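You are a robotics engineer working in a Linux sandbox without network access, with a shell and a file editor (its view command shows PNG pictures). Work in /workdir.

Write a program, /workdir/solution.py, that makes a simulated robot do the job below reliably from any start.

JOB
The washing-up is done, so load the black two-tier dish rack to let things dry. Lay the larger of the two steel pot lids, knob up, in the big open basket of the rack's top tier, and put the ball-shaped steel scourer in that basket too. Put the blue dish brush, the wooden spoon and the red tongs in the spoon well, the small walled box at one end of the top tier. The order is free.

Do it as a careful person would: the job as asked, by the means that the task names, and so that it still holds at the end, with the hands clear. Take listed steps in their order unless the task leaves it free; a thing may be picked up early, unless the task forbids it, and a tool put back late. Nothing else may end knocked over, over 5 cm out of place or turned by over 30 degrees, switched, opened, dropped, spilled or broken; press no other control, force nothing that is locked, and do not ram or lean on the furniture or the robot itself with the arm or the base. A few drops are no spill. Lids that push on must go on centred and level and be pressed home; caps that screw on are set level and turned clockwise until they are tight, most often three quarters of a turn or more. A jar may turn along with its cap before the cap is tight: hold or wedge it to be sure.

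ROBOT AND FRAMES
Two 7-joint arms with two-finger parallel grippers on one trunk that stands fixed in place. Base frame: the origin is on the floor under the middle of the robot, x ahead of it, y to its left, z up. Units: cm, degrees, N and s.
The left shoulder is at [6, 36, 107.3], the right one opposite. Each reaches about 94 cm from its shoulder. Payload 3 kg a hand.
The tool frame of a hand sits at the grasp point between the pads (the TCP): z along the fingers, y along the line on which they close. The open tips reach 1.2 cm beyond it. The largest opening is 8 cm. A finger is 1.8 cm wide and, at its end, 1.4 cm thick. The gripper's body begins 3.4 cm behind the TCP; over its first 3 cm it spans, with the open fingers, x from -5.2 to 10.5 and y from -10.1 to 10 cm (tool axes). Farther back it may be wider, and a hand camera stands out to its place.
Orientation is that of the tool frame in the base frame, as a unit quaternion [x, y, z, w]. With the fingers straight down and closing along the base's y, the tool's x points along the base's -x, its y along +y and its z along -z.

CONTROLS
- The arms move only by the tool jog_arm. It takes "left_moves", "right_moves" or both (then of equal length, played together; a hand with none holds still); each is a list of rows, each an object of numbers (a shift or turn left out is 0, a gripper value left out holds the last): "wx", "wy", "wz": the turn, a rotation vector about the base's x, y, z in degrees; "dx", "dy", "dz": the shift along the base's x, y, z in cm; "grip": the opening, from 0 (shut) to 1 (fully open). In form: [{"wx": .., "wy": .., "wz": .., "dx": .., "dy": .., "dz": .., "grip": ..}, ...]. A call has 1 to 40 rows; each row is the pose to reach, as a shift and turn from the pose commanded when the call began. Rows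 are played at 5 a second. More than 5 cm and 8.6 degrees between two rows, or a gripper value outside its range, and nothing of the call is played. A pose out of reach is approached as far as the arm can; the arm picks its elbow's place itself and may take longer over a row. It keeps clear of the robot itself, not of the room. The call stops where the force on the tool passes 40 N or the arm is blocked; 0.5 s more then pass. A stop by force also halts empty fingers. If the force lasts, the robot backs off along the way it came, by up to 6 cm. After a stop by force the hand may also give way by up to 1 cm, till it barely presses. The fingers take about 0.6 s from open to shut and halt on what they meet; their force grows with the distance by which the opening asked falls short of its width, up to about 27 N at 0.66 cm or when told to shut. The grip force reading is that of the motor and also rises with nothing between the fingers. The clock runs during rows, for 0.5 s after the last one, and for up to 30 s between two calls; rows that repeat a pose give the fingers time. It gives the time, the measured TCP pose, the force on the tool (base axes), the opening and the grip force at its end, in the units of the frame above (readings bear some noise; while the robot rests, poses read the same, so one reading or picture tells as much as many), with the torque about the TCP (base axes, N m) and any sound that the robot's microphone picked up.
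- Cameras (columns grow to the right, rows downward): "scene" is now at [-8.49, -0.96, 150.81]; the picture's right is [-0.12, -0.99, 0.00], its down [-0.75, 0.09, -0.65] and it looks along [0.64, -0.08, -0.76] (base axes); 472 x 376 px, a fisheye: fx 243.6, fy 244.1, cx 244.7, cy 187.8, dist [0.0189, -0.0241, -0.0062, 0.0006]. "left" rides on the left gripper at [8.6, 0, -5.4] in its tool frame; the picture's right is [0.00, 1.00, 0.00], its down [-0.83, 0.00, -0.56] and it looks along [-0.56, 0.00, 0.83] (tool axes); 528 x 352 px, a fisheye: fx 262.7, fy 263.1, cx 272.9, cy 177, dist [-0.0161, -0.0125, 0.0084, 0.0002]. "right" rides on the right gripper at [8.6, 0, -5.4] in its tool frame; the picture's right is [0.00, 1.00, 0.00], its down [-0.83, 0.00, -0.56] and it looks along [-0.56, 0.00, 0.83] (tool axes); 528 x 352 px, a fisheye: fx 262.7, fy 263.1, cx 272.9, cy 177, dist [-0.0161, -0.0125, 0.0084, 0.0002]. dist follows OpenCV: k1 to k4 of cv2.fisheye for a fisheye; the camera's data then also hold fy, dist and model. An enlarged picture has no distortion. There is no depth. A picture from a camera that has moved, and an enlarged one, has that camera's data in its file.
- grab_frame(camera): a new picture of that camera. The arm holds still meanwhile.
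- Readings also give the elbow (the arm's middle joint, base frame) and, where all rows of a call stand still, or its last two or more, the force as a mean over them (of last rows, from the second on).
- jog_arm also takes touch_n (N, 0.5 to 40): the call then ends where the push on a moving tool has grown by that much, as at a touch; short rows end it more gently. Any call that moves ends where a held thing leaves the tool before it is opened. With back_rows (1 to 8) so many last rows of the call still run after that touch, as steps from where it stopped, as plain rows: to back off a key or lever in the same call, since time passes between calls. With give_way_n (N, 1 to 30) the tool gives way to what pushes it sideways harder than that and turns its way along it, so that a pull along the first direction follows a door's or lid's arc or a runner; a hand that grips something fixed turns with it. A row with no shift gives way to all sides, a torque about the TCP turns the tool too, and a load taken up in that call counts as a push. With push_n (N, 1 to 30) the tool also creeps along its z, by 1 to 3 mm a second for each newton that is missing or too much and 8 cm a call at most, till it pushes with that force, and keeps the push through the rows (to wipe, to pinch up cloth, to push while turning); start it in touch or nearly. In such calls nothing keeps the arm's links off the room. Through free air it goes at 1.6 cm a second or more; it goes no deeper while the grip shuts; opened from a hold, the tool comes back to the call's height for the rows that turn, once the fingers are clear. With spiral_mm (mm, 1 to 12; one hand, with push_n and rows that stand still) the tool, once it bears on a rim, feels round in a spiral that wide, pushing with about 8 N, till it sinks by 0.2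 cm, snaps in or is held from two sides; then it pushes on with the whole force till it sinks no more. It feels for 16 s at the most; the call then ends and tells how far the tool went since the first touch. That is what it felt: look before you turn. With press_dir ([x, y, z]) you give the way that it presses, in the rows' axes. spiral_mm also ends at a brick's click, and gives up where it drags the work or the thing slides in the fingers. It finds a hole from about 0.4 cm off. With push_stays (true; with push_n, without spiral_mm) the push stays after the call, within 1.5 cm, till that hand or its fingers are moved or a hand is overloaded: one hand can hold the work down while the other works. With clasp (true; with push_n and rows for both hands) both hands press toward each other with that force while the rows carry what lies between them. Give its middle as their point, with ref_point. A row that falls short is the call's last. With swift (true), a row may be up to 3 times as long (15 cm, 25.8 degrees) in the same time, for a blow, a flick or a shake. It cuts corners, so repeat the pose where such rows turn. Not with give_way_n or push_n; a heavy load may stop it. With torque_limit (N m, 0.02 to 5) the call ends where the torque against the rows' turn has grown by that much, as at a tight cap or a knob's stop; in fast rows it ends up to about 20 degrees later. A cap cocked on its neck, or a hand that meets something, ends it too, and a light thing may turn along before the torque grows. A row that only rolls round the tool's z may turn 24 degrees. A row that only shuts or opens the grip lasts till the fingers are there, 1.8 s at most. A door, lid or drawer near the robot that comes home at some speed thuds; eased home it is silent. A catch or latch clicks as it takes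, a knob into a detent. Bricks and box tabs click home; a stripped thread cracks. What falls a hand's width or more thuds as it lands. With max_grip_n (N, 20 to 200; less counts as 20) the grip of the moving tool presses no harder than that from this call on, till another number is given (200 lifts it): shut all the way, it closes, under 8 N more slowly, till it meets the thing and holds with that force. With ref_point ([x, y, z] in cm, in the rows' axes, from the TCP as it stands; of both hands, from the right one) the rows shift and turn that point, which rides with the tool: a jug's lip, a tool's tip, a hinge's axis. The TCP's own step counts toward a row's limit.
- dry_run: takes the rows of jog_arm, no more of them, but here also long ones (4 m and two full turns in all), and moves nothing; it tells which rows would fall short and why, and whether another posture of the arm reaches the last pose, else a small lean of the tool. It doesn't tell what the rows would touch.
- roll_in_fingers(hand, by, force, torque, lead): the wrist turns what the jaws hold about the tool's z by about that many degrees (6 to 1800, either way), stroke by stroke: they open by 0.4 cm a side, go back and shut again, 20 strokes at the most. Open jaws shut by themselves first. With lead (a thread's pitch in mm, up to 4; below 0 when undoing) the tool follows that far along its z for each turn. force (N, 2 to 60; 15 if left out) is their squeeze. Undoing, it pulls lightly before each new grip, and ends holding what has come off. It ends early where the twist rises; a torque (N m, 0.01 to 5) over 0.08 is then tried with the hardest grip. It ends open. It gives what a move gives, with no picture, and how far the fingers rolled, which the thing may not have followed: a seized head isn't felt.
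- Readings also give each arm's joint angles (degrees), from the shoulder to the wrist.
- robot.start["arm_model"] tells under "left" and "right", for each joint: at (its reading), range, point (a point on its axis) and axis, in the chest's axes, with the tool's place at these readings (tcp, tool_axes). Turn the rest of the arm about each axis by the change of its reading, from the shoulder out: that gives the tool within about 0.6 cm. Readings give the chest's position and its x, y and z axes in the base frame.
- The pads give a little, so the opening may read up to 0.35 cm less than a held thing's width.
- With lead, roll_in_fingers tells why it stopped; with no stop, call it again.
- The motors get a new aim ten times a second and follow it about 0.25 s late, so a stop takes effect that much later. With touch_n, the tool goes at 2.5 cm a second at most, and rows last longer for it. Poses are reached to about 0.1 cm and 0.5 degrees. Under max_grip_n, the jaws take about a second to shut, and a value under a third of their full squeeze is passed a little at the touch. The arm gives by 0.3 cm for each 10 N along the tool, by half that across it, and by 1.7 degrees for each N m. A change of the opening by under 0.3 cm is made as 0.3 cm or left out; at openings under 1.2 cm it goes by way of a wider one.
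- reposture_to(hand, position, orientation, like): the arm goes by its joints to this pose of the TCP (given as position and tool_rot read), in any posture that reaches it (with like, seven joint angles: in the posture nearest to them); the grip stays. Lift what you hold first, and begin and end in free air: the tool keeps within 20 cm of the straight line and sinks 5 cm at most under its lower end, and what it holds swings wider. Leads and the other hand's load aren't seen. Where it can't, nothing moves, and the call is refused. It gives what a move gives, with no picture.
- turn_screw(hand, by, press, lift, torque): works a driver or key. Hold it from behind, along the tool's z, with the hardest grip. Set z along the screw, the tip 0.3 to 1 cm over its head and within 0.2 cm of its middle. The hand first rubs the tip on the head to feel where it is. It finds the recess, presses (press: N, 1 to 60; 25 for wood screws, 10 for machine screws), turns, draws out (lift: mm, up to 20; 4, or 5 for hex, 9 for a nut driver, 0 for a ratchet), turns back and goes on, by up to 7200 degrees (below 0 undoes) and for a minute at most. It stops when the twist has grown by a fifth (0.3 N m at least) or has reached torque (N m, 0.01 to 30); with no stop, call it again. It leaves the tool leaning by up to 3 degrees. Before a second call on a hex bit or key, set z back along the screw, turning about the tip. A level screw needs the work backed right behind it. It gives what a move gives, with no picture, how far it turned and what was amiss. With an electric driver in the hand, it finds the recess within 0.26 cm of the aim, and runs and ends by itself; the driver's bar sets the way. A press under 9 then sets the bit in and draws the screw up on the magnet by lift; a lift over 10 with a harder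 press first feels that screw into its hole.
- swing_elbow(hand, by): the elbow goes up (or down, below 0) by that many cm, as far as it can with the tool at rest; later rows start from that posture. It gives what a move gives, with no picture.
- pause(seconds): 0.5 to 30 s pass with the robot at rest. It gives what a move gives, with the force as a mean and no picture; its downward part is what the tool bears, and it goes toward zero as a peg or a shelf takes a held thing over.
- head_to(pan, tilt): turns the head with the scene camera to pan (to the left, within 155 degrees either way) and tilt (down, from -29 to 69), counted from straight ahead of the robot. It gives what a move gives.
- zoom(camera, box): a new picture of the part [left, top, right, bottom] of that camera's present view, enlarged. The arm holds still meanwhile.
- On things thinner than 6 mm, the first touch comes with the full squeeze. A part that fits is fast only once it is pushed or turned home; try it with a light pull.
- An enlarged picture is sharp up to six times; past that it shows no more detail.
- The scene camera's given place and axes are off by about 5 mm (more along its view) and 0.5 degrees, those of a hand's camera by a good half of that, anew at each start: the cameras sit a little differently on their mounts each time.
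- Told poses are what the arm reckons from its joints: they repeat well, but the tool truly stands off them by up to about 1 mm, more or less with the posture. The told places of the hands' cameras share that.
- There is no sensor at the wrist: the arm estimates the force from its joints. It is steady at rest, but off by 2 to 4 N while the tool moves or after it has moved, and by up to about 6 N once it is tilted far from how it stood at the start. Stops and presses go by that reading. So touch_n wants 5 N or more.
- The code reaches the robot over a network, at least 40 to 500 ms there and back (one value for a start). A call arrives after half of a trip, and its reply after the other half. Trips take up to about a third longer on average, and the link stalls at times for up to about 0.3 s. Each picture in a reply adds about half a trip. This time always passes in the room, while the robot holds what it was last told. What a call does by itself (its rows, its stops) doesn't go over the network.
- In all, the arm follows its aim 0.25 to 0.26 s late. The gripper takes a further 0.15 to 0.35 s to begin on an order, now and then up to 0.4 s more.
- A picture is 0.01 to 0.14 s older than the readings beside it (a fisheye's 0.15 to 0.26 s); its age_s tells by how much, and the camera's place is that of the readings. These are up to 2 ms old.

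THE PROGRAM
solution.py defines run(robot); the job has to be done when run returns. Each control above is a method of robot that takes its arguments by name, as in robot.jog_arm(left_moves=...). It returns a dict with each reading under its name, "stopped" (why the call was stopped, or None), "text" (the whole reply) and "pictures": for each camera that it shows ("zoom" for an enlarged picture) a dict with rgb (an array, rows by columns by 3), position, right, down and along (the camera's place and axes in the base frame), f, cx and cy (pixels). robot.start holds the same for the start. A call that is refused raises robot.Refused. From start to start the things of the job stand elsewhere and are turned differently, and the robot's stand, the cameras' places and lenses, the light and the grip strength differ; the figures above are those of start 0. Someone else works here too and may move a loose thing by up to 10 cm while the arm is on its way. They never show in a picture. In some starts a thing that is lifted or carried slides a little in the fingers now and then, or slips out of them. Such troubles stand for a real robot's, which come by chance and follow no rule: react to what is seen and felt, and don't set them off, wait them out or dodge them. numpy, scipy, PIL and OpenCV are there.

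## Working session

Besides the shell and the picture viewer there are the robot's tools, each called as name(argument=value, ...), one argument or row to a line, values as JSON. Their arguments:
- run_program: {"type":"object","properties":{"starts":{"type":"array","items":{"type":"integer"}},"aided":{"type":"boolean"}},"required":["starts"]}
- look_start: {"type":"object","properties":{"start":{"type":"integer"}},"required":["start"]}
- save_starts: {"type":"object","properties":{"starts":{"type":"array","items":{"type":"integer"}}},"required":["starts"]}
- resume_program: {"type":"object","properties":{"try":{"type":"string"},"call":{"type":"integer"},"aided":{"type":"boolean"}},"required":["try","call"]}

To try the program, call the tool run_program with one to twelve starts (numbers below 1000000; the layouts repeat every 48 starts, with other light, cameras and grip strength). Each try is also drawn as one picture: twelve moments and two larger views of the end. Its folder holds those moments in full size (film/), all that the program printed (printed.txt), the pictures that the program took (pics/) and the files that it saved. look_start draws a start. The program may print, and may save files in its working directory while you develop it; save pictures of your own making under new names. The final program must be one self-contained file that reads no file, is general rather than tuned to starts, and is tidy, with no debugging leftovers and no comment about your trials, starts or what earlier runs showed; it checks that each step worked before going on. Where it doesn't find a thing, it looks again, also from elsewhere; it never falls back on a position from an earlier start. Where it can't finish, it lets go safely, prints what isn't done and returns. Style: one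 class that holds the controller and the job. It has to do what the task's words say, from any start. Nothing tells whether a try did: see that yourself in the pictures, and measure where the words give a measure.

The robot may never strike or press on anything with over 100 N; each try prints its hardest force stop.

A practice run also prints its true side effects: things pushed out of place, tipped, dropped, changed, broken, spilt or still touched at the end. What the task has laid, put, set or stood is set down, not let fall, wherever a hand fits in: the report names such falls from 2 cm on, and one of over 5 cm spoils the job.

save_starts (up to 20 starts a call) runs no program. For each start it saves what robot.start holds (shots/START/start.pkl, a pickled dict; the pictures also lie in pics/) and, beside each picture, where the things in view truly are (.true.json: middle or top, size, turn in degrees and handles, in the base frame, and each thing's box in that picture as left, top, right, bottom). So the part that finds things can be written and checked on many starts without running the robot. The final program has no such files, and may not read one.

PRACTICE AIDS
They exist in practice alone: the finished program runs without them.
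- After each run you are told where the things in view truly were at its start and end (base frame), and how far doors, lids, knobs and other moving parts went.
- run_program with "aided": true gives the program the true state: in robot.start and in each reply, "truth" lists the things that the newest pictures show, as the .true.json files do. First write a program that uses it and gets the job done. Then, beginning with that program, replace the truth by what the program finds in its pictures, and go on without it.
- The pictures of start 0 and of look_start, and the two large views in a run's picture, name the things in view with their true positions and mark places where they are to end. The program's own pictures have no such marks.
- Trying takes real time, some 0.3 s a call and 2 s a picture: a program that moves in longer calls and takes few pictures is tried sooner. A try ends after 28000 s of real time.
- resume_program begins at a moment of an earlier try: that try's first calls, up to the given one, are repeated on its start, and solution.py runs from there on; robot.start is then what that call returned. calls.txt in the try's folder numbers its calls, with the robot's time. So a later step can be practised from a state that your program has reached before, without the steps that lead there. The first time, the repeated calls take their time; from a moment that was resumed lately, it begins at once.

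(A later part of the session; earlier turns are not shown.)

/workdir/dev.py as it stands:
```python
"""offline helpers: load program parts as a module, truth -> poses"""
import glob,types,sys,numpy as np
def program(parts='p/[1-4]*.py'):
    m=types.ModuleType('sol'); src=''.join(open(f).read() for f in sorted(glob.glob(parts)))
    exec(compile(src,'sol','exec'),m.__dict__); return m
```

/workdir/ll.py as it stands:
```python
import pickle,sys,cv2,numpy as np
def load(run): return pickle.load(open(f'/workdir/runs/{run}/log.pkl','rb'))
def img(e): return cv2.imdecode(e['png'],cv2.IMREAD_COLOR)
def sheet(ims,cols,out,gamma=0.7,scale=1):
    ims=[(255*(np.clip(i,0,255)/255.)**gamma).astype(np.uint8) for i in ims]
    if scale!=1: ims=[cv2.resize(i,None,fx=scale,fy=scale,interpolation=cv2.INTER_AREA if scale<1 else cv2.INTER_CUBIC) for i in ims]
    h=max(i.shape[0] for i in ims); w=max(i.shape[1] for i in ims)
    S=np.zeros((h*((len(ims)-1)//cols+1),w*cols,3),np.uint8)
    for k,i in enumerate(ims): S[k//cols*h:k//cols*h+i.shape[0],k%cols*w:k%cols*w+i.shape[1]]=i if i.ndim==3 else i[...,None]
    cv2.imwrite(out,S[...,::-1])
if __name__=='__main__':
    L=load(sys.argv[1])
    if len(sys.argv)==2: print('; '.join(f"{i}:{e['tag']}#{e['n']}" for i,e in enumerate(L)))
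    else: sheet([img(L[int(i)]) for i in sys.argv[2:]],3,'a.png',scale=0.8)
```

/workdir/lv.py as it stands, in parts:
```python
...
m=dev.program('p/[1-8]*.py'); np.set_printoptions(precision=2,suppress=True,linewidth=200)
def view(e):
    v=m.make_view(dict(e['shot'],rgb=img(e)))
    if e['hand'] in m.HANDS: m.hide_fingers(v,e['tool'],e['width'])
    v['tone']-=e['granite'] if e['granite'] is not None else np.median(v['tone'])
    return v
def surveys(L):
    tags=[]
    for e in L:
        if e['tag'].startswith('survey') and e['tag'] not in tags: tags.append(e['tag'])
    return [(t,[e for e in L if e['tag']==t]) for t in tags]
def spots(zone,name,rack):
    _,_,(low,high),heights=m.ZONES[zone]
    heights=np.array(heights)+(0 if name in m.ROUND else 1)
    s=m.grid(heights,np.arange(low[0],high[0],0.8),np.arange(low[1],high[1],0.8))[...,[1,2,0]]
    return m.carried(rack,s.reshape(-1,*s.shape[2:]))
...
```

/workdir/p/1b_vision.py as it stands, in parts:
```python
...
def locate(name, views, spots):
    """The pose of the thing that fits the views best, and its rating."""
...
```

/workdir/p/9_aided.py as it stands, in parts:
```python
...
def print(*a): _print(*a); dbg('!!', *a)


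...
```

```bash
cd /workdir; cat v13.py lv.py | head -90; python3 - <<'E'
from lv import *
for r in ('021_start70','021_start73'):
    s=surveys(load(r)); print(r,list(s.keys()) if isinstance(s,dict) else s)
E
```

```text
from lv import *
name=[n for n in m.THINGS if sys.argv[1] in n][0]; ims=[]
for arg in sys.argv[2:]:
  run,tags=arg.split(':'); L=load(run)
  for t,E in surveys(L):
    if t.split()[2] not in tags.split(','): continue
    V=[view(e) for e in E]; P,r=m.locate(name,V,spots(t.split()[1],name,E[-1]['rack']))
    print(t,'%.2f'%r,(np.linalg.inv(E[-1]['rack'])@P)[:3,3])
    for like in (False,True):
      for v in V:
        x,y=m.project(v,m.carried(P,m.middle(name)+[0,0,2])).astype(int); w=50 if name==m.SCOURER else 120
        im=overlay(v,name,P if like else None,like); im=im if like else 255*(im/255)**0.7
        ims.append(cv2.resize(cv2.getRectSubPix(im,(2*w,2*w),(float(x),float(y))),(190,190)))
sheet(ims,8,'a.png',gamma=1)
"""rebuild views from logs"""
from ll import *
import dev
m=dev.program('p/[1-8]*.py'); np.set_printoptions(precision=2,suppress=True,linewidth=200)
def view(e):
    v=m.make_view(dict(e['shot'],rgb=img(e)))
    if e['hand'] in m.HANDS: m.hide_fingers(v,e['tool'],e['width'])
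    v['tone']-=e['granite'] if e['granite'] is not None else np.median(v['tone'])
    return v
def surveys(L):
    tags=[]
    for e in L:
        if e['tag'].startswith('survey') and e['tag'] not in tags: tags.append(e['tag'])
    return [(t,[e for e in L if e['tag']==t]) for t in tags]
def spots(zone,name,rack):
    _,_,(low,high),heights=m.ZONES[zone]
    heights=np.array(heights)+(0 if name in m.ROUND else 1)
    s=m.grid(heights,np.arange(low[0],high[0],0.8),np.arange(low[1],high[1],0.8))[...,[1,2,0]]
    return m.carried(rack,s.reshape(-1,*s.shape[2:]))
def overlay(v,name,P,like=True):
    im=v['rgb'].copy() if not like else np.repeat(m.likeness(v,name)[...,:1]*255,3,2).copy()
    if P is not None:
        o=m.outline(name)
        for p,w in zip(m.project(v,m.carried(P,o)),o[:,3]): cv2.circle(im,tuple(int(x) for x in p),2,(0,255,0) if w>0 else (255,0,0),-1)
    return im
021_start70 [('survey rack 3', [{'tag': 'survey rack 3', 'n': 6, 'hand': 'right', 'tool': array([[ -0.98,  -0.01,  -0.17,  58.83],
       [ -0.01,   1.  ,  -0.  , -38.95],
       [  0.17,   0.  ,  -0.98, 137.14],
       [  0.  ,   0.  ,   0.  ,   1.  ]]), 'width': 8.0, 'truth': {'large steel lid': {'name': 'large steel lid', 'centre': [62.5, 17.1, 88.9], 'size': [21.4, 21.4, 5.8], 'yaw': 7.0, 'tilt': 0, 'foot_top_z': [86.0, 91.8], 'handles': [[62.5, 17.1, 91.0]]}, 'dish rack top basket': {'name': 'dish rack top basket', 'top': [64.3, -31.5, 103.6], 'size': [22.0, 28.0], 'yaw': 180.0}, 'steel scourer': {'name': 'steel scourer', 'centre': [62.3, 35.8, 87.7], 'size': [7.4, 7.4, 3.5], 'yaw': -35.0, 'tilt': 0, 'foot_top_z': [86.0, 89.5]}, 'dish brush': {'name': 'dish brush', 'centre': [81.0, 31.0, 88.0], 'size': [25.0, 5.0, 3.9], 'yaw': -88.0, 'tilt': 0, 'foot_top_z': [86.0, 89.9], 'handles': [[80.7, 37.5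, 87.3]]}, 'dish rack spoon well': {'name': 'dish rack spoon well', 'top': [58.9, -9.8, 103.6], 'size': [11.0, 13.0], 'yaw': 180.0}, 'wooden spoon': {'name': 'wooden spoon', 'centre': [65.0, 45.0, 86.8], 'size': [29.9, 4.8, 1.6], 'yaw': 180.0, 'tilt': 0, 'foot_top_z': [86.0, 87.6], 'handles': [[71.0, 44.9, 86.6]]}, 'tongs': {'name': 'tongs', 'centre': [67.7, -57.1, 87.5], 'size': [26.9, 4.5, 3.0], 'yaw': 9.0, 'tilt': 0, 'foot_top_z': [86.0, 89.0], 'handles': [[64.7, -59.0, 87.5]]}, 'dish rack': {'name': 'dish rack', 'centre': [62.5, -24.5, 99.7], 'size': [29.7, 46.9, 27.4], 'yaw': 180.0, 'tilt': 0, 'foot_top_z': [86.0, 113.4]}}, 'fresh': ['large steel lid', 'dish rack top basket', 'steel scourer', 'dish brush', 'dish rack spoon well', 'wooden spoon', 'tongs', 'dish rack'], 'rack': array([[  1.  ,  -0.01,   0.  ,  63.62],
       [  0.01,   1.  ,   0.  , -25.05],
       [  0.  ,   0.  ,   1.  ,  86.  ],
       [  0.  ,   0.  ,   0.  ,   1.  ]]), 'extra': None, 'granite': array([4.33, 4.34, 4.23], dtype=float32), 'shot': {'position': array([ 51.12, -39.09, 143.96]), 'right': array([-0.01,  1.  ,  0.  ]), 'down': array([0.91, 0.  , 0.41]), 'along': array([ 0.41,  0.  , -0.91]), 'f': 259.9, 'cx': 258.9, 'cy': 268.5, 'age_s': 0.165}, 'png': array([137,  80,  78, ...,  66,  96, 130], shape=(398826,), dtype=uint8)}, {'tag': 'survey rack 3', 'n': 8, 'hand': 'right', 'tool': array([[ -0.98,  -0.01,  -0.17,  58.99],
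       [ -0.01,   1.  ,  -0.  , -24.63],
       [  0.17,   0.  ,  -0.98, 136.16],
       [  0.  ,   0.  ,   0.  ,   1.  ]]), 'width': 8.0, 'truth': {'large steel lid': {'name': 'large steel lid', 'centre': [62.5, 17.1, 88.9], 'size': [21.4, 21.4, 5.8], 'yaw': 7.0, 'tilt': 0, 'foot_top_z': [86.0, 91.8], 'handles': [[62.5, 17.1, 91.0]]}, 'dish rack top basket': {'name': 'dish rack top basket', 'top': [64.3, -31.5, 103.6], 'size': [22.0, 28.0], 'yaw': 180.0}, 'steel scourer': {'name': 'steel scourer', 'centre': [62.3, 35.8, 87.7], 'size': [7.4, 7.4, 3.5], 'yaw': -35.0, 'tilt': 0, 'foot_top_z': [86.0, 89.5]}, 'dish brush': {'name': 'dish brush', 'centre': [81.0, 31.0, 88.0], 'size': [25.0, 5.0, 3.9], 'yaw': -88.0, 'tilt': 0, 'foot_top_z': [86.0, 89.9], 'handles': [[80.7, 37.5, 87.3]]}, 'dish rack spoon well': {'name': 'dish rack spoon well', 'top': [58.9, -9.8, 103.6], 'size': [11.0, 13.0], 'yaw': 180.0}, 'wooden spoon': {'name': 'wooden spoon', 'centre': [65.0, 45.0, 86.8], 'size': [29.9, 4.8, 1.6], 'yaw': 180.0, 'tilt': 0, 'foot_top_z': [86.0, 87.6], 'handles': [[71.0, 44.9, 86.6]]}, 'tongs': {'name': 'tongs', 'centre': [67.7, -57.1, 87.5], 'size': [26.9, 4.5, 3.0], 'yaw': 9.0, 'tilt': 0, 'foot_top_z': [86.0, 89.0], 'handles': [[64.7, -59.0, 87.5]]}, 'dish rack': {'name': 'dish rack', 'centre': [62.5, -24.5, 99.7], 'size': [29.7, 46.9, 27.4], 'yaw': 180.0, 'tilt': 0, 'foot_top_z': [86.0, 113.4]}}, 'fresh': ['large steel lid', 'dish rack top basket', 'steel scourer', 'dish brush', 'dish rack spoon well', 'wooden spoon', 'tongs', 'dish rack'], 'rack': array([[  1.  ,  -0.01,   0.  ,  63.62],
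       [  0.01,   1.  ,   0.  , -25.05],
       [  0.  ,   0.  ,   1.  ,  86.  ],
       [  0.  ,   0.  ,   0.  ,   1.  ]]), 'extra': None, 'granite': array([4.33, 4.34, 4.23], dtype=float32), 'shot': {'position': array([ 51.28, -24.77, 142.98]), 'right': array([-0.01,  1.  ,  0.  ]), 'down': array([0.91, 0.  , 0.41]), 'along': array([ 0.41,  0.  , -0.91]), 'f': 259.9, 'cx': 258.9, 'cy': 268.5, 'age_s': 0.153}, 'png': array([137,  80,  78, ...,  66,  96, 130], shape=(391085,), dtype=uint8)}, {'tag': 'survey rack 3', 'n': 10, 'hand': 'right', 'tool': array([[ -1.  ,  -0.01,   0.09,  44.53],
       [ -0.01,   1.  ,  -0.  ,  -9.28],
       [ -0.09,  -0.  ,  -1.  , 137.38],
       [  0.  ,   0.  ,   0.  ,   1.  ]]), 'width': 8.0, 'truth': {'large steel lid': {'name': 'large steel lid', 'centre': [62.5, 17.1, 88.9], 'size': [21.4, 21.4, 5.8], 'yaw': 7.0, 'tilt': 0, 'foot_top_z': [86.0, 91.8], 'handles': [[62.5, 17.1, 91.0]]}, 'dish rack top basket': {'name': 'dish rack top basket', 'top': [64.3, -31.5, 103.6], 'size': [22.0, 28.0], 'yaw': 180.0}, 'steel scourer': {'name': 'steel scourer', 'centre': [62.3, 35.8, 87.7], 'size': [7.4, 7.4, 3.5], 'yaw': -35.0, 'tilt': 0, 'foot_top_z': [86.0, 89.5]}, 'dish brush': {'name': 'dish brush', 'centre': [81.0, 31.0, 88.0], 'size': [25.0, 5.0, 3.9], 'yaw': -88.0, 'tilt': 0, 'foot_top_z': [86.0, 89.9], 'handles': [[80.7, 37.5, 87.3]]}, 'dish rack spoon well': {'name': 'dish rack spoon well', 'top': [58.9, -9.8, 103.6], 'size': [11.0, 13.0], 'yaw': 180.0}, 'wooden spoon': {'name': 'wooden spoon', 'centre': [65.0, 45.0, 86.8], 'size': [29.9, 4.8, 1.6], 'yaw': 180.0, 'tilt': 0, 'foot_top_z': [86.0, 87.6], 'handles': [[71.0, 44.9, 86.6]]}, 'tongs': {'name': 'tongs', 'centre': [67.7, -57.1, 87.5], 'size': [26.9, 4.5, 3.0], 'yaw': 9.0, 'tilt': 0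, 'foot_top_z': [86.0, 89.0], 'handles': [[64.7, -59.0, 87.5]]}, 'dish rack': {'name': 'dish rack', 'centre': [62.5, -24.5, 99.7], 'size': [29.7, 46.9, 27.4], 'yaw': 180.0, 'tilt': 0, 'foot_top_z': [86.0, 113.4]}}, 'fresh': ['large steel lid', 'dish rack top basket', 'steel scourer', 'dish brush', 'dish rack spoon well', 'wooden spoon', 'tongs'], 'rack': array([[  1.  ,  -0.01,   0.  ,  63.62],
       [  0.01,   1.  ,   0.  , -25.05],
       [  0.  ,   0.  ,   1.  ,  86.  ],
       [  0.  ,   0.  ,   0.  ,   1.  ]]), 'extra': None, 'granite': array([4.33, 4.34, 4.23], dtype=float32), 'shot': {'position': array([ 35.34,  -9.44, 141.98]), 'right': array([-0.01,  1.  , -0.  ]), 'down': array([0.77, 0.01, 0.63]), 'along': array([ 0.63,  0.  , -0.77]), 'f': 259.9, 'cx': 258.9, 'cy': 268.5, 'age_s': 0.155}, 'png': array([137,  80,  78, ...,  66,  96, 130], shape=(389083,), dtype=uint8)}, {'tag': 'survey rack 3', 'n': 12, 'hand': 'right', 'tool': array([[ -0.98,  -0.01,  -0.18,  56.69],
       [ -0.01,   1.  ,  -0.  , -12.89],
       [  0.18,   0.  ,  -0.98, 135.18],
       [  0.  ,   0.  ,   0.  ,   1.  ]]), 'width': 8.0, 'truth': {'large steel lid': {'name': 'large steel lid', 'centre': [62.5, 17.1, 88.9], 'size': [21.4, 21.4, 5.8], 'yaw': 7.0, 'tilt': 0, 'foot_top_z': [86.0, 91.8], 'handles': [[62.5, 17.1, 91.0]]}, 'dish rack top basket': {'name': 'dish rack top basket', 'top': [64.3, -31.5, 103.6], 'size': [22.0, 28.0], 'yaw': 180.0}, 'steel scourer': {'name': 'steel scourer', 'centre': [62.3, 35.8, 87.7], 'size': [7.4, 7.4, 3.5], 'yaw': -35.0, 'tilt': 0, 'foot_top_z': [86.0, 89.5]}, 'dish brush': {'name': 'dish brush', 'centre': [81.0, 31.0, 88.0], 'size': [25.0, 5.0, 3.9], 'yaw': -88.0, 'tilt': 0, 'foot_top_z': [86.0, 89.9], 'handles': [[80.7, 37.5, 87.3]]}, 'dish rack spoon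 well': {'name': 'dish rack spoon well', 'top': [58.9, -9.8, 103.6], 'size': [11.0, 13.0], 'yaw': 180.0}, 'wooden spoon': {'name': 'wooden spoon', 'centre': [65.0, 45.0, 86.8], 'size': [29.9, 4.8, 1.6], 'yaw': 180.0, 'tilt': 0, 'foot_top_z': [86.0, 87.6], 'handles': [[71.0, 44.9, 86.6]]}, 'tongs': {'name': 'tongs', 'centre': [67.7, -57.1, 87.5], 'size': [26.9, 4.5, 3.0], 'yaw': 9.0, 'tilt': 0, 'foot_top_z': [86.0, 89.0], 'handles': [[64.7, -59.0, 87.5]]}, 'dish rack': {'name': 'dish rack', 'centre': [62.5, -24.5, 99.7], 'size': [29.7, 46.9, 27.4], 'yaw': 180.0, 'tilt': 0, 'foot_top_z': [86.0, 113.4]}}, 'fresh': ['large steel lid', 'dish rack top basket', 'steel scourer', 'dish brush', 'dish rack spoon well', 'wooden spoon', 'tongs', 'dish rack'], 'rack': array([[  1.  ,  -0.01,   0.  ,  63.62],
       [  0.01,   1.  ,   0.  , -25.05],
       [  0.  ,   0.  ,   1.  ,  86.  ],
       [  0.  ,   0.  ,   0.  ,   1.  ]]), 'extra': None, 'granite': array([4.33, 4.34, 4.23], dtype=float32), 'shot': {'position': array([ 49.02, -13.02, 142.03]), 'right': array([-0.01,  1.  , -0.  ]), 'down': array([0.91, 0.01, 0.41]), 'along': array([ 0.41,  0.  , -0.91]), 'f': 259.9, 'cx': 258.9, 'cy': 268.5, 'age_s': 0.166}, 'png': array([137,  80,  78, ...,  66,  96, 130], shape=(392461,), dtype=uint8)}]), ('survey left 14', [{'tag': 'survey left 14', 'n': 17, 'hand': 'left', 'tool': array([[ -0.99,   0.  ,  -0.17,  61.11],
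       [  0.  ,   1.  ,  -0.  ,  19.12],
       [  0.17,  -0.  ,  -0.99, 124.18],
       [  0.  ,   0.  ,   0.  ,   1.  ]]), 'width': 8.0, 'truth': {'large steel lid': {'name': 'large steel lid', 'centre': [62.5, 17.1, 88.9], 'size': [21.4, 21.4, 5.8], 'yaw': 7.0, 'tilt': 0, 'foot_top_z': [86.0, 91.8], 'handles': [[62.5, 17.1, 91.0]]}, 'dish rack top basket': {'name': 'dish rack top basket', 'top': [64.3, -31.5, 103.6], 'size': [22.0, 28.0], 'yaw': 180.0}, 'steel scourer': {'name': 'steel scourer', 'centre': [62.3, 35.8, 87.7], 'size': [7.4, 7.4, 3.5], 'yaw': -35.0, 'tilt': 0, 'foot_top_z': [86.0, 89.5]}, 'dish brush': {'name': 'dish brush', 'centre': [81.0, 31.0, 88.0], 'size': [25.0, 5.0, 3.9], 'yaw': -88.0, 'tilt': 0, 'foot_top_z': [86.0, 89.9], 'handles': [[80.7, 37.5, 87.3]]}, 'dish rack spoon well': {'name': 'dish rack spoon well', 'top': [58.9, -9.8, 103.6], 'size': [11.0, 13.0], 'yaw': 180.0}, 'wooden spoon': {'name': 'wooden spoon', 'centre': [65.0, 45.0, 86.8], 'size': [29.9, 4.8, 1.6], 'yaw': 180.0, 'tilt': 0, 'foot_top_z': [86.0, 87.6], 'handles': [[71.0, 44.9, 86.6]]}, 'tongs': {'name': 'tongs', 'centre': [67.7, -57.1, 87.5], 'size': [26.9, 4.5, 3.0], 'yaw': 9.0, 'tilt': 0, 'foot_top_z': [86.0, 89.0], 'handles': [[64.7, -59.0, 87.5]]}, 'dish rack': {'name': 'dish rack', 'centre': [62.5, -24.5, 99.7], 'size': [29.7, 46.9, 27.4], 'yaw': 180.0, 'tilt': 0, 'foot_top_z': [86.0, 113.4]}}, 'fresh': ['large steel lid', 'dish rack top basket', 'steel scourer', 'dish brush', 'dish rack spoon well', 'wooden spoon', 'tongs'], 'rack': array([[  1.  ,   0.  ,   0.  ,  63.54],
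       [ -0.  ,   1.  ,   0.  , -24.96],
       [  0.  ,   0.  ,   1.  ,  86.  ],
       [  0.  ,   0.  ,   0.  ,   1.  ]]), 'extra': None, 'granite': array([4.46, 4.41, 4.3 ], dtype=float32), 'shot': {'position': array([ 53.63,  19.24, 131.04]), 'right': array([ 0.,  1., -0.]), 'down': array([ 0.91, -0.  ,  0.41]), 'along': array([ 0.41, -0.  , -0.91]), 'f': 259.9, 'cx': 258.9, 'cy': 268.5, 'age_s': 0.229}, 'png': array([137,  80,  78, ...,  66,  96, 130], shape=(464120,), dtype=uint8)}, {'tag': 'survey left 14', 'n': 19, 'hand': 'left', 'tool': array([[ -0.99,   0.  ,  -0.17,  69.6 ],
       [  0.  ,   1.  ,  -0.  ,  21.36],
       [  0.17,  -0.  ,  -0.99, 122.24],
       [  0.  ,   0.  ,   0.  ,   1.  ]]), 'width': 8.0, 'truth': {'large steel lid': {'name': 'large steel lid', 'centre': [62.5, 17.1, 88.9], 'size': [21.4, 21.4, 5.8], 'yaw': 7.0, 'tilt': 0, 'foot_top_z': [86.0, 91.8], 'handles': [[62.5, 17.1, 91.0]]}, 'dish rack top basket': {'name': 'dish rack top basket', 'top': [64.3, -31.5, 103.6], 'size': [22.0, 28.0], 'yaw': 180.0}, 'steel scourer': {'name': 'steel scourer', 'centre': [62.3, 35.8, 87.7], 'size': [7.4, 7.4, 3.5], 'yaw': -35.0, 'tilt': 0, 'foot_top_z': [86.0, 89.5]}, 'dish brush': {'name': 'dish brush', 'centre': [81.0, 31.0, 88.0], 'size': [25.0, 5.0, 3.9], 'yaw': -88.0, 'tilt': 0, 'foot_top_z': [86.0, 89.9], 'handles': [[80.7, 37.5, 87.3]]}, 'dish rack spoon well': {'name': 'dish rack spoon well', 'top': [58.9, -9.8, 103.6], 'size': [11.0, 13.0], 'yaw': 180.0}, 'wooden spoon': {'name': 'wooden spoon', 'centre': [65.0, 45.0, 86.8], 'size': [29.9, 4.8, 1.6], 'yaw': 180.0, 'tilt': 0, 'foot_top_z': [86.0, 87.6], 'handles': [[71.0, 44.9, 86.6]]}, 'tongs': {'name': 'tongs', 'centre': [67.7, -57.1, 87.5], 'size': [26.9, 4.5, 3.0], 'yaw': 9.0, 'tilt': 0, 'foot_top_z':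 [86.0, 89.0], 'handles': [[64.7, -59.0, 87.5]]}, 'dish rack': {'name': 'dish rack', 'centre': [62.5, -24.5, 99.7], 'size': [29.7, 46.9, 27.4], 'yaw': 180.0, 'tilt': 0, 'foot_top_z': [86.0, 113.4]}, 'small steel lid': {'name': 'small steel lid', 'centre': [88.0, 10.0, 88.7], 'size': [16.6, 16.6, 5.3], 'yaw': 180.0, 'tilt': 0, 'foot_top_z': [86.0, 91.3], 'handles': [[88.0, 10.0, 90.6]]}, 'spice jar': {'name': 'spice jar', 'centre': [107.3, 4.6, 139.0], 'size': [4.3, 4.3, 10.0], 'yaw': -81.0, 'tilt': 0, 'foot_top_z': [134.0, 144.0]}, 'tea tin': {'name': 'tea tin', 'centre': [109.3, 25.0, 139.6], 'size': [7.4, 7.4, 11.3], 'yaw': -95.0, 'tilt': 0, 'foot_top_z': [134.0, 145.3]}}, 'fresh': ['large steel lid', 'dish rack top basket', 'steel scourer', 'dish brush', 'dish rack spoon well', 'wooden spoon', 'tongs', 'small steel lid', 'spice jar', 'tea tin', 'spice jar'], 'rack': array([[  1.  ,   0.  ,   0.  ,  63.54],
< truncated lines 74-1226 >
...hot': {'position': array([ 51.42, -38.67, 143.97]), 'right': array([ 0.01,  1.  , -0.  ]), 'down': array([ 0.91, -0.01,  0.42]), 'along': array([ 0.42, -0.  , -0.91]), 'f': 259.9, 'cx': 258.9, 'cy': 268.5, 'age_s': 0.24}, 'png': array([137,  80,  78, ...,  66,  96, 130], shape=(455601,), dtype=uint8)}, {'tag': 'survey rack 237', 'n': 242, 'hand': 'right', 'tool': array([[ -0.98,   0.01,  -0.18,  58.98],
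       [  0.01,   1.  ,  -0.  , -24.41],
       [  0.18,  -0.  ,  -0.98, 136.16],
       [  0.  ,   0.  ,   0.  ,   1.  ]]), 'width': 7.96, 'truth': {'large steel lid': {'name': 'large steel lid', 'centre': [64.3, -28.0, 111.1], 'size': [21.4, 21.4, 5.8], 'yaw': 44.0, 'tilt': 2, 'foot_top_z': [107.7, 114.5], 'handles': [[64.3, -28.1, 113.3]]}, 'dish rack top basket': {'name': 'dish rack top basket', 'top': [64.1, -31.7, 103.6], 'size': [22.0, 28.0], 'yaw': 180.0}, 'steel scourer': {'name': 'steel scourer', 'centre': [64.0, -41.6, 106.6], 'size': [7.4, 7.4, 3.5], 'yaw': 1.0, 'tilt': 39, 'foot_top_z': [102.4, 110.8]}, 'dish brush': {'name': 'dish brush', 'centre': [57.3, -7.2, 112.9], 'size': [25.0, 5.0, 3.9], 'yaw': -83.0, 'tilt': 42, 'foot_top_z': [103.0, 122.9], 'handles': [[56.6, -2.0, 116.8]]}, 'dish rack spoon well': {'name': 'dish rack spoon well', 'top': [58.9, -9.9, 103.6], 'size': [11.0, 13.0], 'yaw': 180.0}, 'wooden spoon': {'name': 'wooden spoon', 'centre': [55.6, -4.5, 113.0], 'size': [29.9, 4.8, 1.6], 'yaw': -95.0, 'tilt': 65, 'foot_top_z': [102.0, 124.0], 'handles': [[55.9, 0.3, 116.6]]}, 'tongs': {'name': 'tongs', 'centre': [60.2, -5.2, 112.8], 'size': [26.9, 4.5, 3.0], 'yaw': 95.0, 'tilt': 37, 'foot_top_z': [103.4, 122.2], 'handles': [[61.9, -7.7, 111.0]]}, 'dish rack': {'name': 'dish rack', 'centre': [62.3, -24.6, 99.7], 'size': [29.7, 46.9, 27.4], 'yaw': 180.0, 'tilt': 0, 'foot_top_z': [85.9, 113.4]}, 'small steel lid': {'name': 'small steel lid', 'centre': [88.0, 10.0, 88.7], 'size': [16.6, 16.6, 5.3], 'yaw': 180.0, 'tilt': 0, 'foot_top_z': [86.0, 91.3], 'handles': [[88.0, 10.0, 90.6]]}, 'spice jar': {'name': 'spice jar', 'centre': [107.3, 4.6, 139.0], 'size': [4.3, 4.3, 10.0], 'yaw': -81.0, 'tilt': 0, 'foot_top_z': [134.0, 144.0]}, 'lentil bowl': {'name':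 'lentil bowl', 'centre': [85.0, 52.5, 88.0], 'size': [9.7, 9.5, 4.1], 'yaw': 180.0, 'tilt': 0, 'foot_top_z': [86.0, 90.1]}, 'kettle lid': {'name': 'kettle lid', 'centre': [99.1, 69.4, 107.5], 'handles': [[99.0, 71.0, 109.8]], 'moves': 'turns', 'axis': [1.0, 0.0, 0.0], 'pivot': [99.0, 63.6, 107.5], 'now': -0.0, 'shut_open': [0.0, 82.0]}, 'kitchen scale tare button': {'name': 'kitchen scale tare button', 'centre': [56.4, 62.5, 87.9], 'handles': [[56.4, 62.5, 88.1]], 'moves': 'slides', 'axis': [0.0, 0.0, -1.0], 'now': -0.0, 'shut_open': [0.0, 0.2]}, 'kettle switch': {'name': 'kettle switch', 'centre': [89.4, 64.2, 89.8], 'handles': [[88.9, 64.0, 90.2]], 'moves': 'turns', 'axis': [0.5, -0.87, 0.0], 'pivot': [92.8, 66.2, 89.8], 'now': 0.0, 'shut_open': [0.0, 14.0]}, 'kitchen scale': {'name': 'kitchen scale', 'centre': [65.0, 68.0, 86.9], 'size': [17.0, 22.0, 1.8], 'yaw': -90.0, 'tilt': 0, 'foot_top_z': [86.0, 87.8]}, 'steel basin': {'name': 'steel basin', 'centre': [105.0, 31.0, 90.5], 'size': [26.0, 25.3, 9.1], 'yaw': 180.0, 'tilt': 0, 'foot_top_z': [86.0, 95.1]}, 'top drawer': {'name': 'top drawer', 'centre': [77.9, -19.5, 72.4], 'handles': [[51.5, -19.5, 74.1]], 'moves': 'slides', 'axis': [-1.0, 0.0, 0.0], 'now': -0.0, 'shut_open': [0.0, 51.5]}, 'kettle': {'name': 'kettle', 'centre': [99.0, 66.6, 97.4], 'size': [21.9, 15.6, 19.6], 'yaw': -90.0, 'tilt': 0, 'foot_top_z': [87.6, 107.2], 'handles': [[99.0, 57.3, 98.9]]}, 'kettle base': {'name': 'kettle base', 'centre': [99.0, 69.8, 87.1], 'size': [17.9, 17.9, 2.3], 'yaw': -90.0, 'tilt': 0, 'foot_top_z': [86.0, 88.3]}, 'sponge': {'name': 'sponge', 'centre': [84.0, -71.3, 88.4], 'corners': [[79.0, -73.9, 87.5], [88.9, -73.9, 89.3], [88.9, -68.8, 88.0], [79.0, -68.8, 88.9]], 'top_z': 90.4}, 'dish soap bar': {'name': 'dish soap bar',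 'centre': [84.2, -76.1, 88.2], 'size': [7.8, 3.0, 3.6], 'yaw': 180.0, 'tilt': 0, 'foot_top_z': [86.4, 90.0]}, 'black-rimmed bowl': {'name': 'black-rimmed bowl', 'centre': [84.6, -72.4, 88.2], 'size': [16.6, 16.2, 4.4], 'yaw': 180.0, 'tilt': 0, 'foot_top_z': [86.0, 90.4]}}, 'fresh': ['large steel lid', 'dish rack top basket', 'steel scourer', 'dish brush', 'dish rack spoon well', 'wooden spoon', 'tongs', 'dish rack'], 'rack': array([[  1.  ,   0.01,   0.  ,  63.46],
       [ -0.01,   1.  ,   0.  , -25.01],
       [  0.  ,   0.  ,   1.  ,  86.  ],
       [  0.  ,   0.  ,   0.  ,   1.  ]]), 'extra': array([[ 1.  , -0.  ,  0.  , 19.  ],
       [-0.  , -0.98, -0.17,  0.14],
       [ 0.  ,  0.17, -0.98,  0.78],
       [ 0.  ,  0.  ,  0.  ,  1.  ]]), 'granite': array([4.38, 4.33, 4.14], dtype=float32), 'shot': {'position': array([ 51.56, -24.19, 143.  ]), 'right': array([ 0.01,  1.  , -0.  ]), 'down': array([ 0.91, -0.01,  0.41]), 'along': array([ 0.41, -0.01, -0.91]), 'f': 259.9, 'cx': 258.9, 'cy': 268.5, 'age_s': 0.217}, 'png': array([137,  80,  78, ...,  66,  96, 130], shape=(439058,), dtype=uint8)}, {'tag': 'survey rack 237', 'n': 244, 'hand': 'right', 'tool': array([[ -1.  ,   0.01,   0.09,  44.64],
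       [  0.01,   1.  ,  -0.01,  -8.95],
       [ -0.09,  -0.01,  -1.  , 137.33],
       [  0.  ,   0.  ,   0.  ,   1.  ]]), 'width': 7.96, 'truth': {'large steel lid': {'name': 'large steel lid', 'centre': [64.3, -28.0, 111.1], 'size': [21.4, 21.4, 5.8], 'yaw': 44.0, 'tilt': 2, 'foot_top_z': [107.7, 114.5], 'handles': [[64.3, -28.1, 113.3]]}, 'dish rack top basket': {'name': 'dish rack top basket', 'top': [64.1, -31.7, 103.6], 'size': [22.0, 28.0], 'yaw': 180.0}, 'steel scourer': {'name': 'steel scourer', 'centre': [64.0, -41.6, 106.6], 'size': [7.4, 7.4, 3.5], 'yaw': 1.0, 'tilt': 39, 'foot_top_z': [102.4, 110.8]}, 'dish brush': {'name': 'dish brush', 'centre': [57.3, -7.2, 112.9], 'size': [25.0, 5.0, 3.9], 'yaw': -83.0, 'tilt': 42, 'foot_top_z': [103.0, 122.9], 'handles': [[56.6, -2.0, 116.8]]}, 'dish rack spoon well': {'name': 'dish rack spoon well', 'top': [58.9, -9.9, 103.6], 'size': [11.0, 13.0], 'yaw': 180.0}, 'wooden spoon': {'name': 'wooden spoon', 'centre': [55.6, -4.5, 113.0], 'size': [29.9, 4.8, 1.6], 'yaw': -95.0, 'tilt': 65, 'foot_top_z': [102.0, 124.0], 'handles': [[55.9, 0.3, 116.6]]}, 'tongs': {'name': 'tongs', 'centre': [60.2, -5.2, 112.8], 'size': [26.9, 4.5, 3.0], 'yaw': 95.0, 'tilt': 37, 'foot_top_z': [103.4, 122.2], 'handles': [[61.9, -7.7, 111.0]]}, 'dish rack': {'name': 'dish rack', 'centre': [62.3, -24.6, 99.7], 'size': [29.7, 46.9, 27.4], 'yaw': 180.0, 'tilt': 0, 'foot_top_z': [85.9, 113.4]}, 'small steel lid': {'name': 'small steel lid', 'centre': [88.0, 10.0, 88.7], 'size': [16.6, 16.6, 5.3], 'yaw': 180.0, 'tilt': 0, 'foot_top_z': [86.0, 91.3], 'handles': [[88.0, 10.0, 90.6]]}, 'spice jar': {'name': 'spice jar', 'centre': [107.3, 4.6, 139.0], 'size': [4.3, 4.3, 10.0], 'yaw': -81.0, 'tilt': 0, 'foot_top_z': [134.0, 144.0]}, 'lentil bowl': {'name':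 'lentil bowl', 'centre': [85.0, 52.5, 88.0], 'size': [9.7, 9.5, 4.1], 'yaw': 180.0, 'tilt': 0, 'foot_top_z': [86.0, 90.1]}, 'kettle lid': {'name': 'kettle lid', 'centre': [99.1, 69.4, 107.5], 'handles': [[99.0, 71.0, 109.8]], 'moves': 'turns', 'axis': [1.0, 0.0, 0.0], 'pivot': [99.0, 63.6, 107.5], 'now': -0.0, 'shut_open': [0.0, 82.0]}, 'kitchen scale tare button': {'name': 'kitchen scale tare button', 'centre': [56.4, 62.5, 87.9], 'handles': [[56.4, 62.5, 88.1]], 'moves': 'slides', 'axis': [0.0, 0.0, -1.0], 'now': -0.0, 'shut_open': [0.0, 0.2]}, 'kettle switch': {'name': 'kettle switch', 'centre': [89.4, 64.2, 89.8], 'handles': [[88.9, 64.0, 90.2]], 'moves': 'turns', 'axis': [0.5, -0.87, 0.0], 'pivot': [92.8, 66.2, 89.8], 'now': 0.0, 'shut_open': [0.0, 14.0]}, 'kitchen scale': {'name': 'kitchen scale', 'centre': [65.0, 68.0, 86.9], 'size': [17.0, 22.0, 1.8], 'yaw': -90.0, 'tilt': 0, 'foot_top_z': [86.0, 87.8]}, 'steel basin': {'name': 'steel basin', 'centre': [105.0, 31.0, 90.5], 'size': [26.0, 25.3, 9.1], 'yaw': 180.0, 'tilt': 0, 'foot_top_z': [86.0, 95.1]}, 'top drawer': {'name': 'top drawer', 'centre': [77.9, -19.5, 72.4], 'handles': [[51.5, -19.5, 74.1]], 'moves': 'slides', 'axis': [-1.0, 0.0, 0.0], 'now': -0.0, 'shut_open': [0.0, 51.5]}, 'kettle': {'name': 'kettle', 'centre': [99.0, 66.6, 97.4], 'size': [21.9, 15.6, 19.6], 'yaw': -90.0, 'tilt': 0, 'foot_top_z': [87.6, 107.2], 'handles': [[99.0, 57.3, 98.9]]}, 'kettle base': {'name': 'kettle base', 'centre': [99.0, 69.8, 87.1], 'size': [17.9, 17.9, 2.3], 'yaw': -90.0, 'tilt': 0, 'foot_top_z': [86.0, 88.3]}, 'sponge': {'name': 'sponge', 'centre': [84.0, -71.3, 88.4], 'corners': [[79.0, -73.9, 87.5], [88.9, -73.9, 89.3], [88.9, -68.8, 88.0], [79.0, -68.8, 88.9]], 'top_z': 90.4}, 'dish soap bar': {'name': 'dish soap bar',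 'centre': [84.2, -76.1, 88.2], 'size': [7.8, 3.0, 3.6], 'yaw': 180.0, 'tilt': 0, 'foot_top_z': [86.4, 90.0]}, 'black-rimmed bowl': {'name': 'black-rimmed bowl', 'centre': [84.6, -72.4, 88.2], 'size': [16.6, 16.2, 4.4], 'yaw': 180.0, 'tilt': 0, 'foot_top_z': [86.0, 90.4]}}, 'fresh': ['large steel lid', 'dish rack top basket', 'steel scourer', 'dish brush', 'dish rack spoon well', 'wooden spoon', 'tongs'], 'rack': array([[  1.  ,   0.01,   0.  ,  63.46],
       [ -0.01,   1.  ,   0.  , -25.01],
       [  0.  ,   0.  ,   1.  ,  86.  ],
       [  0.  ,   0.  ,   0.  ,   1.  ]]), 'extra': array([[ 1.  , -0.  ,  0.  , 19.  ],
       [-0.  , -0.98, -0.17,  0.14],
       [ 0.  ,  0.17, -0.98,  0.78],
       [ 0.  ,  0.  ,  0.  ,  1.  ]]), 'granite': array([4.38, 4.33, 4.14], dtype=float32), 'shot': {'position': array([ 35.65,  -8.68, 141.95]), 'right': array([ 0.01,  1.  , -0.  ]), 'down': array([ 0.77, -0.  ,  0.63]), 'along': array([ 0.63, -0.01, -0.77]), 'f': 259.9, 'cx': 258.9, 'cy': 268.5, 'age_s': 0.233}, 'png': array([137,  80,  78, ...,  66,  96, 130], shape=(437008,), dtype=uint8)}, {'tag': 'survey rack 237', 'n': 246, 'hand': 'right', 'tool': array([[ -0.98,   0.01,  -0.17,  56.68],
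       [  0.01,   1.  ,   0.  , -12.97],
       [  0.17,  -0.  ,  -0.98, 135.12],
       [  0.  ,   0.  ,   0.  ,   1.  ]]), 'width': 7.96, 'truth': {'large steel lid': {'name': 'large steel lid', 'centre': [64.3, -28.0, 111.1], 'size': [21.4, 21.4, 5.8], 'yaw': 44.0, 'tilt': 2, 'foot_top_z': [107.7, 114.5], 'handles': [[64.3, -28.1, 113.3]]}, 'dish rack top basket': {'name': 'dish rack top basket', 'top': [64.1, -31.7, 103.6], 'size': [22.0, 28.0], 'yaw': 180.0}, 'steel scourer': {'name': 'steel scourer', 'centre': [64.0, -41.6, 106.6], 'size': [7.4, 7.4, 3.5], 'yaw': 1.0, 'tilt': 39, 'foot_top_z': [102.4, 110.8]}, 'dish brush': {'name': 'dish brush', 'centre': [57.3, -7.2, 112.9], 'size': [25.0, 5.0, 3.9], 'yaw': -83.0, 'tilt': 42, 'foot_top_z': [103.0, 122.9], 'handles': [[56.6, -2.0, 116.8]]}, 'dish rack spoon well': {'name': 'dish rack spoon well', 'top': [58.9, -9.9, 103.6], 'size': [11.0, 13.0], 'yaw': 180.0}, 'wooden spoon': {'name': 'wooden spoon', 'centre': [55.6, -4.5, 113.0], 'size': [29.9, 4.8, 1.6], 'yaw': -95.0, 'tilt': 65, 'foot_top_z': [102.0, 124.0], 'handles': [[55.9, 0.3, 116.6]]}, 'tongs': {'name': 'tongs', 'centre': [60.2, -5.2, 112.8], 'size': [26.9, 4.5, 3.0], 'yaw': 95.0, 'tilt': 37, 'foot_top_z': [103.4, 122.2], 'handles': [[61.9, -7.7, 111.0]]}, 'dish rack': {'name': 'dish rack', 'centre': [62.3, -24.6, 99.7], 'size': [29.7, 46.9, 27.4], 'yaw': 180.0, 'tilt': 0, 'foot_top_z': [85.9, 113.4]}, 'small steel lid': {'name': 'small steel lid', 'centre': [88.0, 10.0, 88.7], 'size': [16.6, 16.6, 5.3], 'yaw': 180.0, 'tilt': 0, 'foot_top_z': [86.0, 91.3], 'handles': [[88.0, 10.0, 90.6]]}, 'spice jar': {'name': 'spice jar', 'centre': [107.3, 4.6, 139.0], 'size': [4.3, 4.3, 10.0], 'yaw': -81.0, 'tilt': 0, 'foot_top_z': [134.0, 144.0]}, 'lentil bowl': {'name':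 'lentil bowl', 'centre': [85.0, 52.5, 88.0], 'size': [9.7, 9.5, 4.1], 'yaw': 180.0, 'tilt': 0, 'foot_top_z': [86.0, 90.1]}, 'kettle lid': {'name': 'kettle lid', 'centre': [99.1, 69.4, 107.5], 'handles': [[99.0, 71.0, 109.8]], 'moves': 'turns', 'axis': [1.0, 0.0, 0.0], 'pivot': [99.0, 63.6, 107.5], 'now': -0.0, 'shut_open': [0.0, 82.0]}, 'kitchen scale tare button': {'name': 'kitchen scale tare button', 'centre': [56.4, 62.5, 87.9], 'handles': [[56.4, 62.5, 88.1]], 'moves': 'slides', 'axis': [0.0, 0.0, -1.0], 'now': -0.0, 'shut_open': [0.0, 0.2]}, 'kettle switch': {'name': 'kettle switch', 'centre': [89.4, 64.2, 89.8], 'handles': [[88.9, 64.0, 90.2]], 'moves': 'turns', 'axis': [0.5, -0.87, 0.0], 'pivot': [92.8, 66.2, 89.8], 'now': 0.0, 'shut_open': [0.0, 14.0]}, 'kitchen scale': {'name': 'kitchen scale', 'centre': [65.0, 68.0, 86.9], 'size': [17.0, 22.0, 1.8], 'yaw': -90.0, 'tilt': 0, 'foot_top_z': [86.0, 87.8]}, 'steel basin': {'name': 'steel basin', 'centre': [105.0, 31.0, 90.5], 'size': [26.0, 25.3, 9.1], 'yaw': 180.0, 'tilt': 0, 'foot_top_z': [86.0, 95.1]}, 'top drawer': {'name': 'top drawer', 'centre': [77.9, -19.5, 72.4], 'handles': [[51.5, -19.5, 74.1]], 'moves': 'slides', 'axis': [-1.0, 0.0, 0.0], 'now': -0.0, 'shut_open': [0.0, 51.5]}, 'kettle': {'name': 'kettle', 'centre': [99.0, 66.6, 97.4], 'size': [21.9, 15.6, 19.6], 'yaw': -90.0, 'tilt': 0, 'foot_top_z': [87.6, 107.2], 'handles': [[99.0, 57.3, 98.9]]}, 'kettle base': {'name': 'kettle base', 'centre': [99.0, 69.8, 87.1], 'size': [17.9, 17.9, 2.3], 'yaw': -90.0, 'tilt': 0, 'foot_top_z': [86.0, 88.3]}, 'sponge': {'name': 'sponge', 'centre': [84.0, -71.3, 88.4], 'corners': [[79.0, -73.9, 87.5], [88.9, -73.9, 89.3], [88.9, -68.8, 88.0], [79.0, -68.8, 88.9]], 'top_z': 90.4}, 'dish soap bar': {'name': 'dish soap bar',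 'centre': [84.2, -76.1, 88.2], 'size': [7.8, 3.0, 3.6], 'yaw': 180.0, 'tilt': 0, 'foot_top_z': [86.4, 90.0]}, 'black-rimmed bowl': {'name': 'black-rimmed bowl', 'centre': [84.6, -72.4, 88.2], 'size': [16.6, 16.2, 4.4], 'yaw': 180.0, 'tilt': 0, 'foot_top_z': [86.0, 90.4]}}, 'fresh': ['large steel lid', 'dish rack top basket', 'steel scourer', 'dish brush', 'dish rack spoon well', 'wooden spoon', 'tongs', 'dish rack'], 'rack': array([[  1.  ,   0.01,   0.  ,  63.46],
       [ -0.01,   1.  ,   0.  , -25.01],
       [  0.  ,   0.  ,   1.  ,  86.  ],
       [  0.  ,   0.  ,   0.  ,   1.  ]]), 'extra': array([[ 1.  , -0.  ,  0.  , 19.  ],
       [-0.  , -0.98, -0.17,  0.14],
       [ 0.  ,  0.17, -0.98,  0.78],
       [ 0.  ,  0.  ,  0.  ,  1.  ]]), 'granite': array([4.38, 4.33, 4.14], dtype=float32), 'shot': {'position': array([ 49.19, -12.78, 141.94]), 'right': array([ 0.01,  1.  , -0.  ]), 'down': array([ 0.91, -0.01,  0.41]), 'along': array([ 0.41, -0.  , -0.91]), 'f': 259.9, 'cx': 258.9, 'cy': 268.5, 'age_s': 0.212}, 'png': array([137,  80,  78, ...,  66,  96, 130], shape=(439471,), dtype=uint8)}])]
```

```bash
cd /workdir; T=$(python3 -c "
from lv import *
print(','.join([t.split()[2] for t,_ in surveys(load('021_start70')) if 'rack' in t][2:4]))"); echo $T; python3 v13.py scourer 021_start70:$T | cut -c1-200
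```

```text
102,129
survey rack 102 0.54 [  0.2  -17.53  19.39]
survey rack 129 0.55 [ 0.77 -4.23 23.24]
```

View /workdir/a.png

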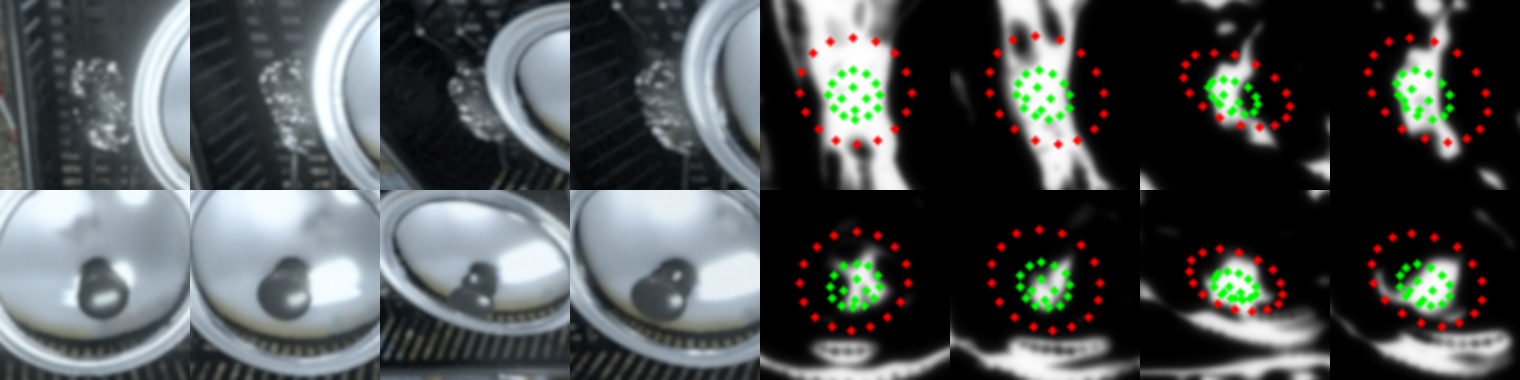

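```bash
cd /workdir; nproc; cat > v26.py <<'E'
from lv import *
import glob,os
from multiprocessing import Pool
def one(run):
    out=[]; L=load(run); seen={}
    for t,E in surveys(L):
        if 'rack' not in t or len(E)<4: continue
        T=E[-1]['truth']; R=E[-1]['rack']; sc=T.get('steel scourer'); lid=T.get('large steel lid')
        inside=sc and sc['centre'][2]>100
        key=(bool(inside),lid['centre'][2]>100,sum(T[k]['centre'][2]>100 for k in('tongs','dish brush','wooden spoon') if k in T)==3)
        if key in seen: continue
        seen[key]=1
        V=[view(e) for e in E]; S=spots('rack',m.SCOURER,R).reshape(-1,3)
        if key[1]: S=S[np.linalg.norm(S[:,:2]-lid['centre'][:2],axis=1)>6]
        P,r=m.locate(m.SCOURER,V,S)
        hit=inside and np.linalg.norm(P[:2,3]-sc['centre'][:2])<2.5
        out.append((key,bool(hit),round(float(r),2),(np.linalg.inv(R)@P)[:3,3].round().tolist(),run))
    return out
if __name__=='__main__':
    runs=[os.path.basename(d) for d in sorted(glob.glob('runs/02[01]_start*'))]
    res=sum(Pool(4).map(one,runs),[])
    for key in sorted({r[0] for r in res}):
        print(key,'hit',sorted(r[2] for r in res if r[0]==key and r[1]))
        print('    miss',sorted([(r[2],r[3]) for r in res if r[0]==key and not r[1]])[-5:])
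E
time OMP_NUM_THREADS=1 python3 v26.py | cut -c1-400
```

```text
2
(False, False, False) hit []
    miss [(0.35, [-17.0, -30.0, 15.0]), (0.38, [-19.0, 10.0, 31.0]), (0.38, [22.0, -15.0, 26.0]), (0.41, [-17.0, -12.0, 32.0]), (0.41, [-16.0, -31.0, 14.0])]
(False, True, False) hit []
    miss [(0.43, [9.0, -3.0, 21.0]), (0.43, [10.0, -3.0, 20.0]), (0.44, [9.0, -5.0, 21.0]), (0.44, [9.0, -5.0, 22.0]), (0.52, [8.0, -4.0, 21.0])]
(False, True, True) hit []
    miss [(0.43, [10.0, -3.0, 20.0])]
(True, True, False) hit [0.54, 0.66, 0.7, 0.74, 0.75, 0.75, 0.77, 0.77, 0.77, 0.78, 0.78, 0.8, 0.8, 0.8, 0.8, 0.8, 0.82, 0.82, 0.82, 0.85, 0.86, 0.88, 0.89]
    miss []
(True, True, True) hit [0.55, 0.67, 0.72, 0.73, 0.73, 0.76, 0.77, 0.77, 0.77, 0.78, 0.79, 0.8, 0.8, 0.81, 0.81, 0.81, 0.82, 0.83, 0.84, 0.86, 0.88]
    miss []
real	0m22.165s
user	0m38.819s
sys	0m3.376s
```

```bash
cd /workdir; grep -n -A16 "found large lid.*STOWED" runs/021_start79/debug.txt | cut -c1-200; grep -h "stretched" runs/0{17,20,21}_start*/debug.txt | cut -c1-200
```

```text
6:#49 t=82 found large lid [-0.1 -4.1 22.5] dir [-0.  0.  1.] roll 0 err [-0.3 -0.2  0.1] STOWED [ 0.2 -3.8 25.2] 0
7-#58 t=96 found scourer [-6.7 59.2  0. ] dir [0. 0. 1.] roll 0 err [-0.2 -0.3  0. ]
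8-   plan right direct m 1.0 cost 11.6 hold [0.  0.  2.1] z [ 0.2  0.2 -1. ] put [ 64.4 -42.4 107.6] 0s
9-   hover [-0.3  0.8  0. ] err [-0.5  0.5  0. ]
10-   #66 jog_ t=113 [56.25, 34.57, 93.0] w8.0  right hand out of reach, approached as far as the arm can: row 2 (row 2: the arm is stretched; short by 0.5 cm and 0.0 degrees)
11-   #67 jog_ t=115 [56.14, 34.6, 89.61] w8.0  right hand out of reach, approached as far as the arm can: row 6 (row 6: the arm is stretched; short by 0.8 cm and 0.0 degrees)
12-   #68 jog_ t=116 [56.11, 34.62, 88.76] w8.0  right hand out of reach, approached as far as the arm can: row 2 (row 2: the arm is stretched; short by 0.8 cm and 0.0 degrees)
13-!! scourer: the right hand met something on its way
14-   opened 8.0 -> 8.0 0.0 y [ 0.7 -0.7 -0. ]
15-#89 t=148 found scourer [-6.6 59.6  0. ] dir [0. 0. 1.] roll 0 err [0.2 0.1 0. ]
16-   plan left relay m 1.0 cost 0.9 hold [0.  0.  2.1] z [ 0.  0. -1.] put [62.5 14.  88.1] 10s
17-   hover [-0.1 -0.2  0. ] err [ 0.1 -0.1  0. ]
18-   #101 jog_ t=176 [62.48, 14.01, 88.06] w3.73 touch
19-   opened 3.73 -> 7.97 0.1 y [-0.  1.  0.]
20-#113 t=193 found scourer [-1.3 38.6  0. ] dir [0. 0. 1.] roll 0 err [-0.2 -0.5  0. ]
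21-   plan right direct m 1.0 cost 7.7 hold [0.  0.  2.1] z [ 0.  0. -1.] put [ 64.3 -42.4 107.6] 1s
22-   hover [0.4 0.9 0. ] err [0.2 0.4 0. ]
   #91 jog_ t=147 [64.75, 18.87, 93.04] w7.99  right hand out of reach, approached as far as the arm can: row 2 (row 2: the arm is stretched; short by 0.7 cm and 0.0 degrees)
   #198 jog_ t=330 [85.28, 44.33, 92.62] w4.99  left hand out of reach, approached as far as the arm can: row 2 (row 2: the arm is stretched; short by 0.8 cm and 0.0 degrees)
   #199 jog_ t=332 [85.33, 44.5, 89.67] w4.99  left hand out of reach, approached as far as the arm can: row 5 (row 5: the arm is stretched; short by 0.8 cm and 0.0 degrees)
   #200 jog_ t=333 [85.44, 44.42, 88.3] w4.99  left hand out of reach, approached as far as the arm can: row 3 (row 3: the arm is stretched; short by 0.8 cm and 0.0 degrees)
   #66 jog_ t=113 [53.64, 35.7, 91.87] w8.0  right hand out of reach, approached as far as the arm can: row 2 (row 2: the arm is stretched; short by 0.8 cm and 0.0 degrees)
   #66 jog_ t=113 [56.25, 34.57, 93.0] w8.0  right hand out of reach, approached as far as the arm can: row 2 (row 2: the arm is stretched; short by 0.5 cm and 0.0 degrees)
   #67 jog_ t=115 [56.14, 34.6, 89.61] w8.0  right hand out of reach, approached as far as the arm can: row 6 (row 6: the arm is stretched; short by 0.8 cm and 0.0 degrees)
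   #68 jog_ t=116 [56.11, 34.62, 88.76] w8.0  right hand out of reach, approached as far as the arm can: row 2 (row 2: the arm is stretched; short by 0.8 cm and 0.0 degrees)
```

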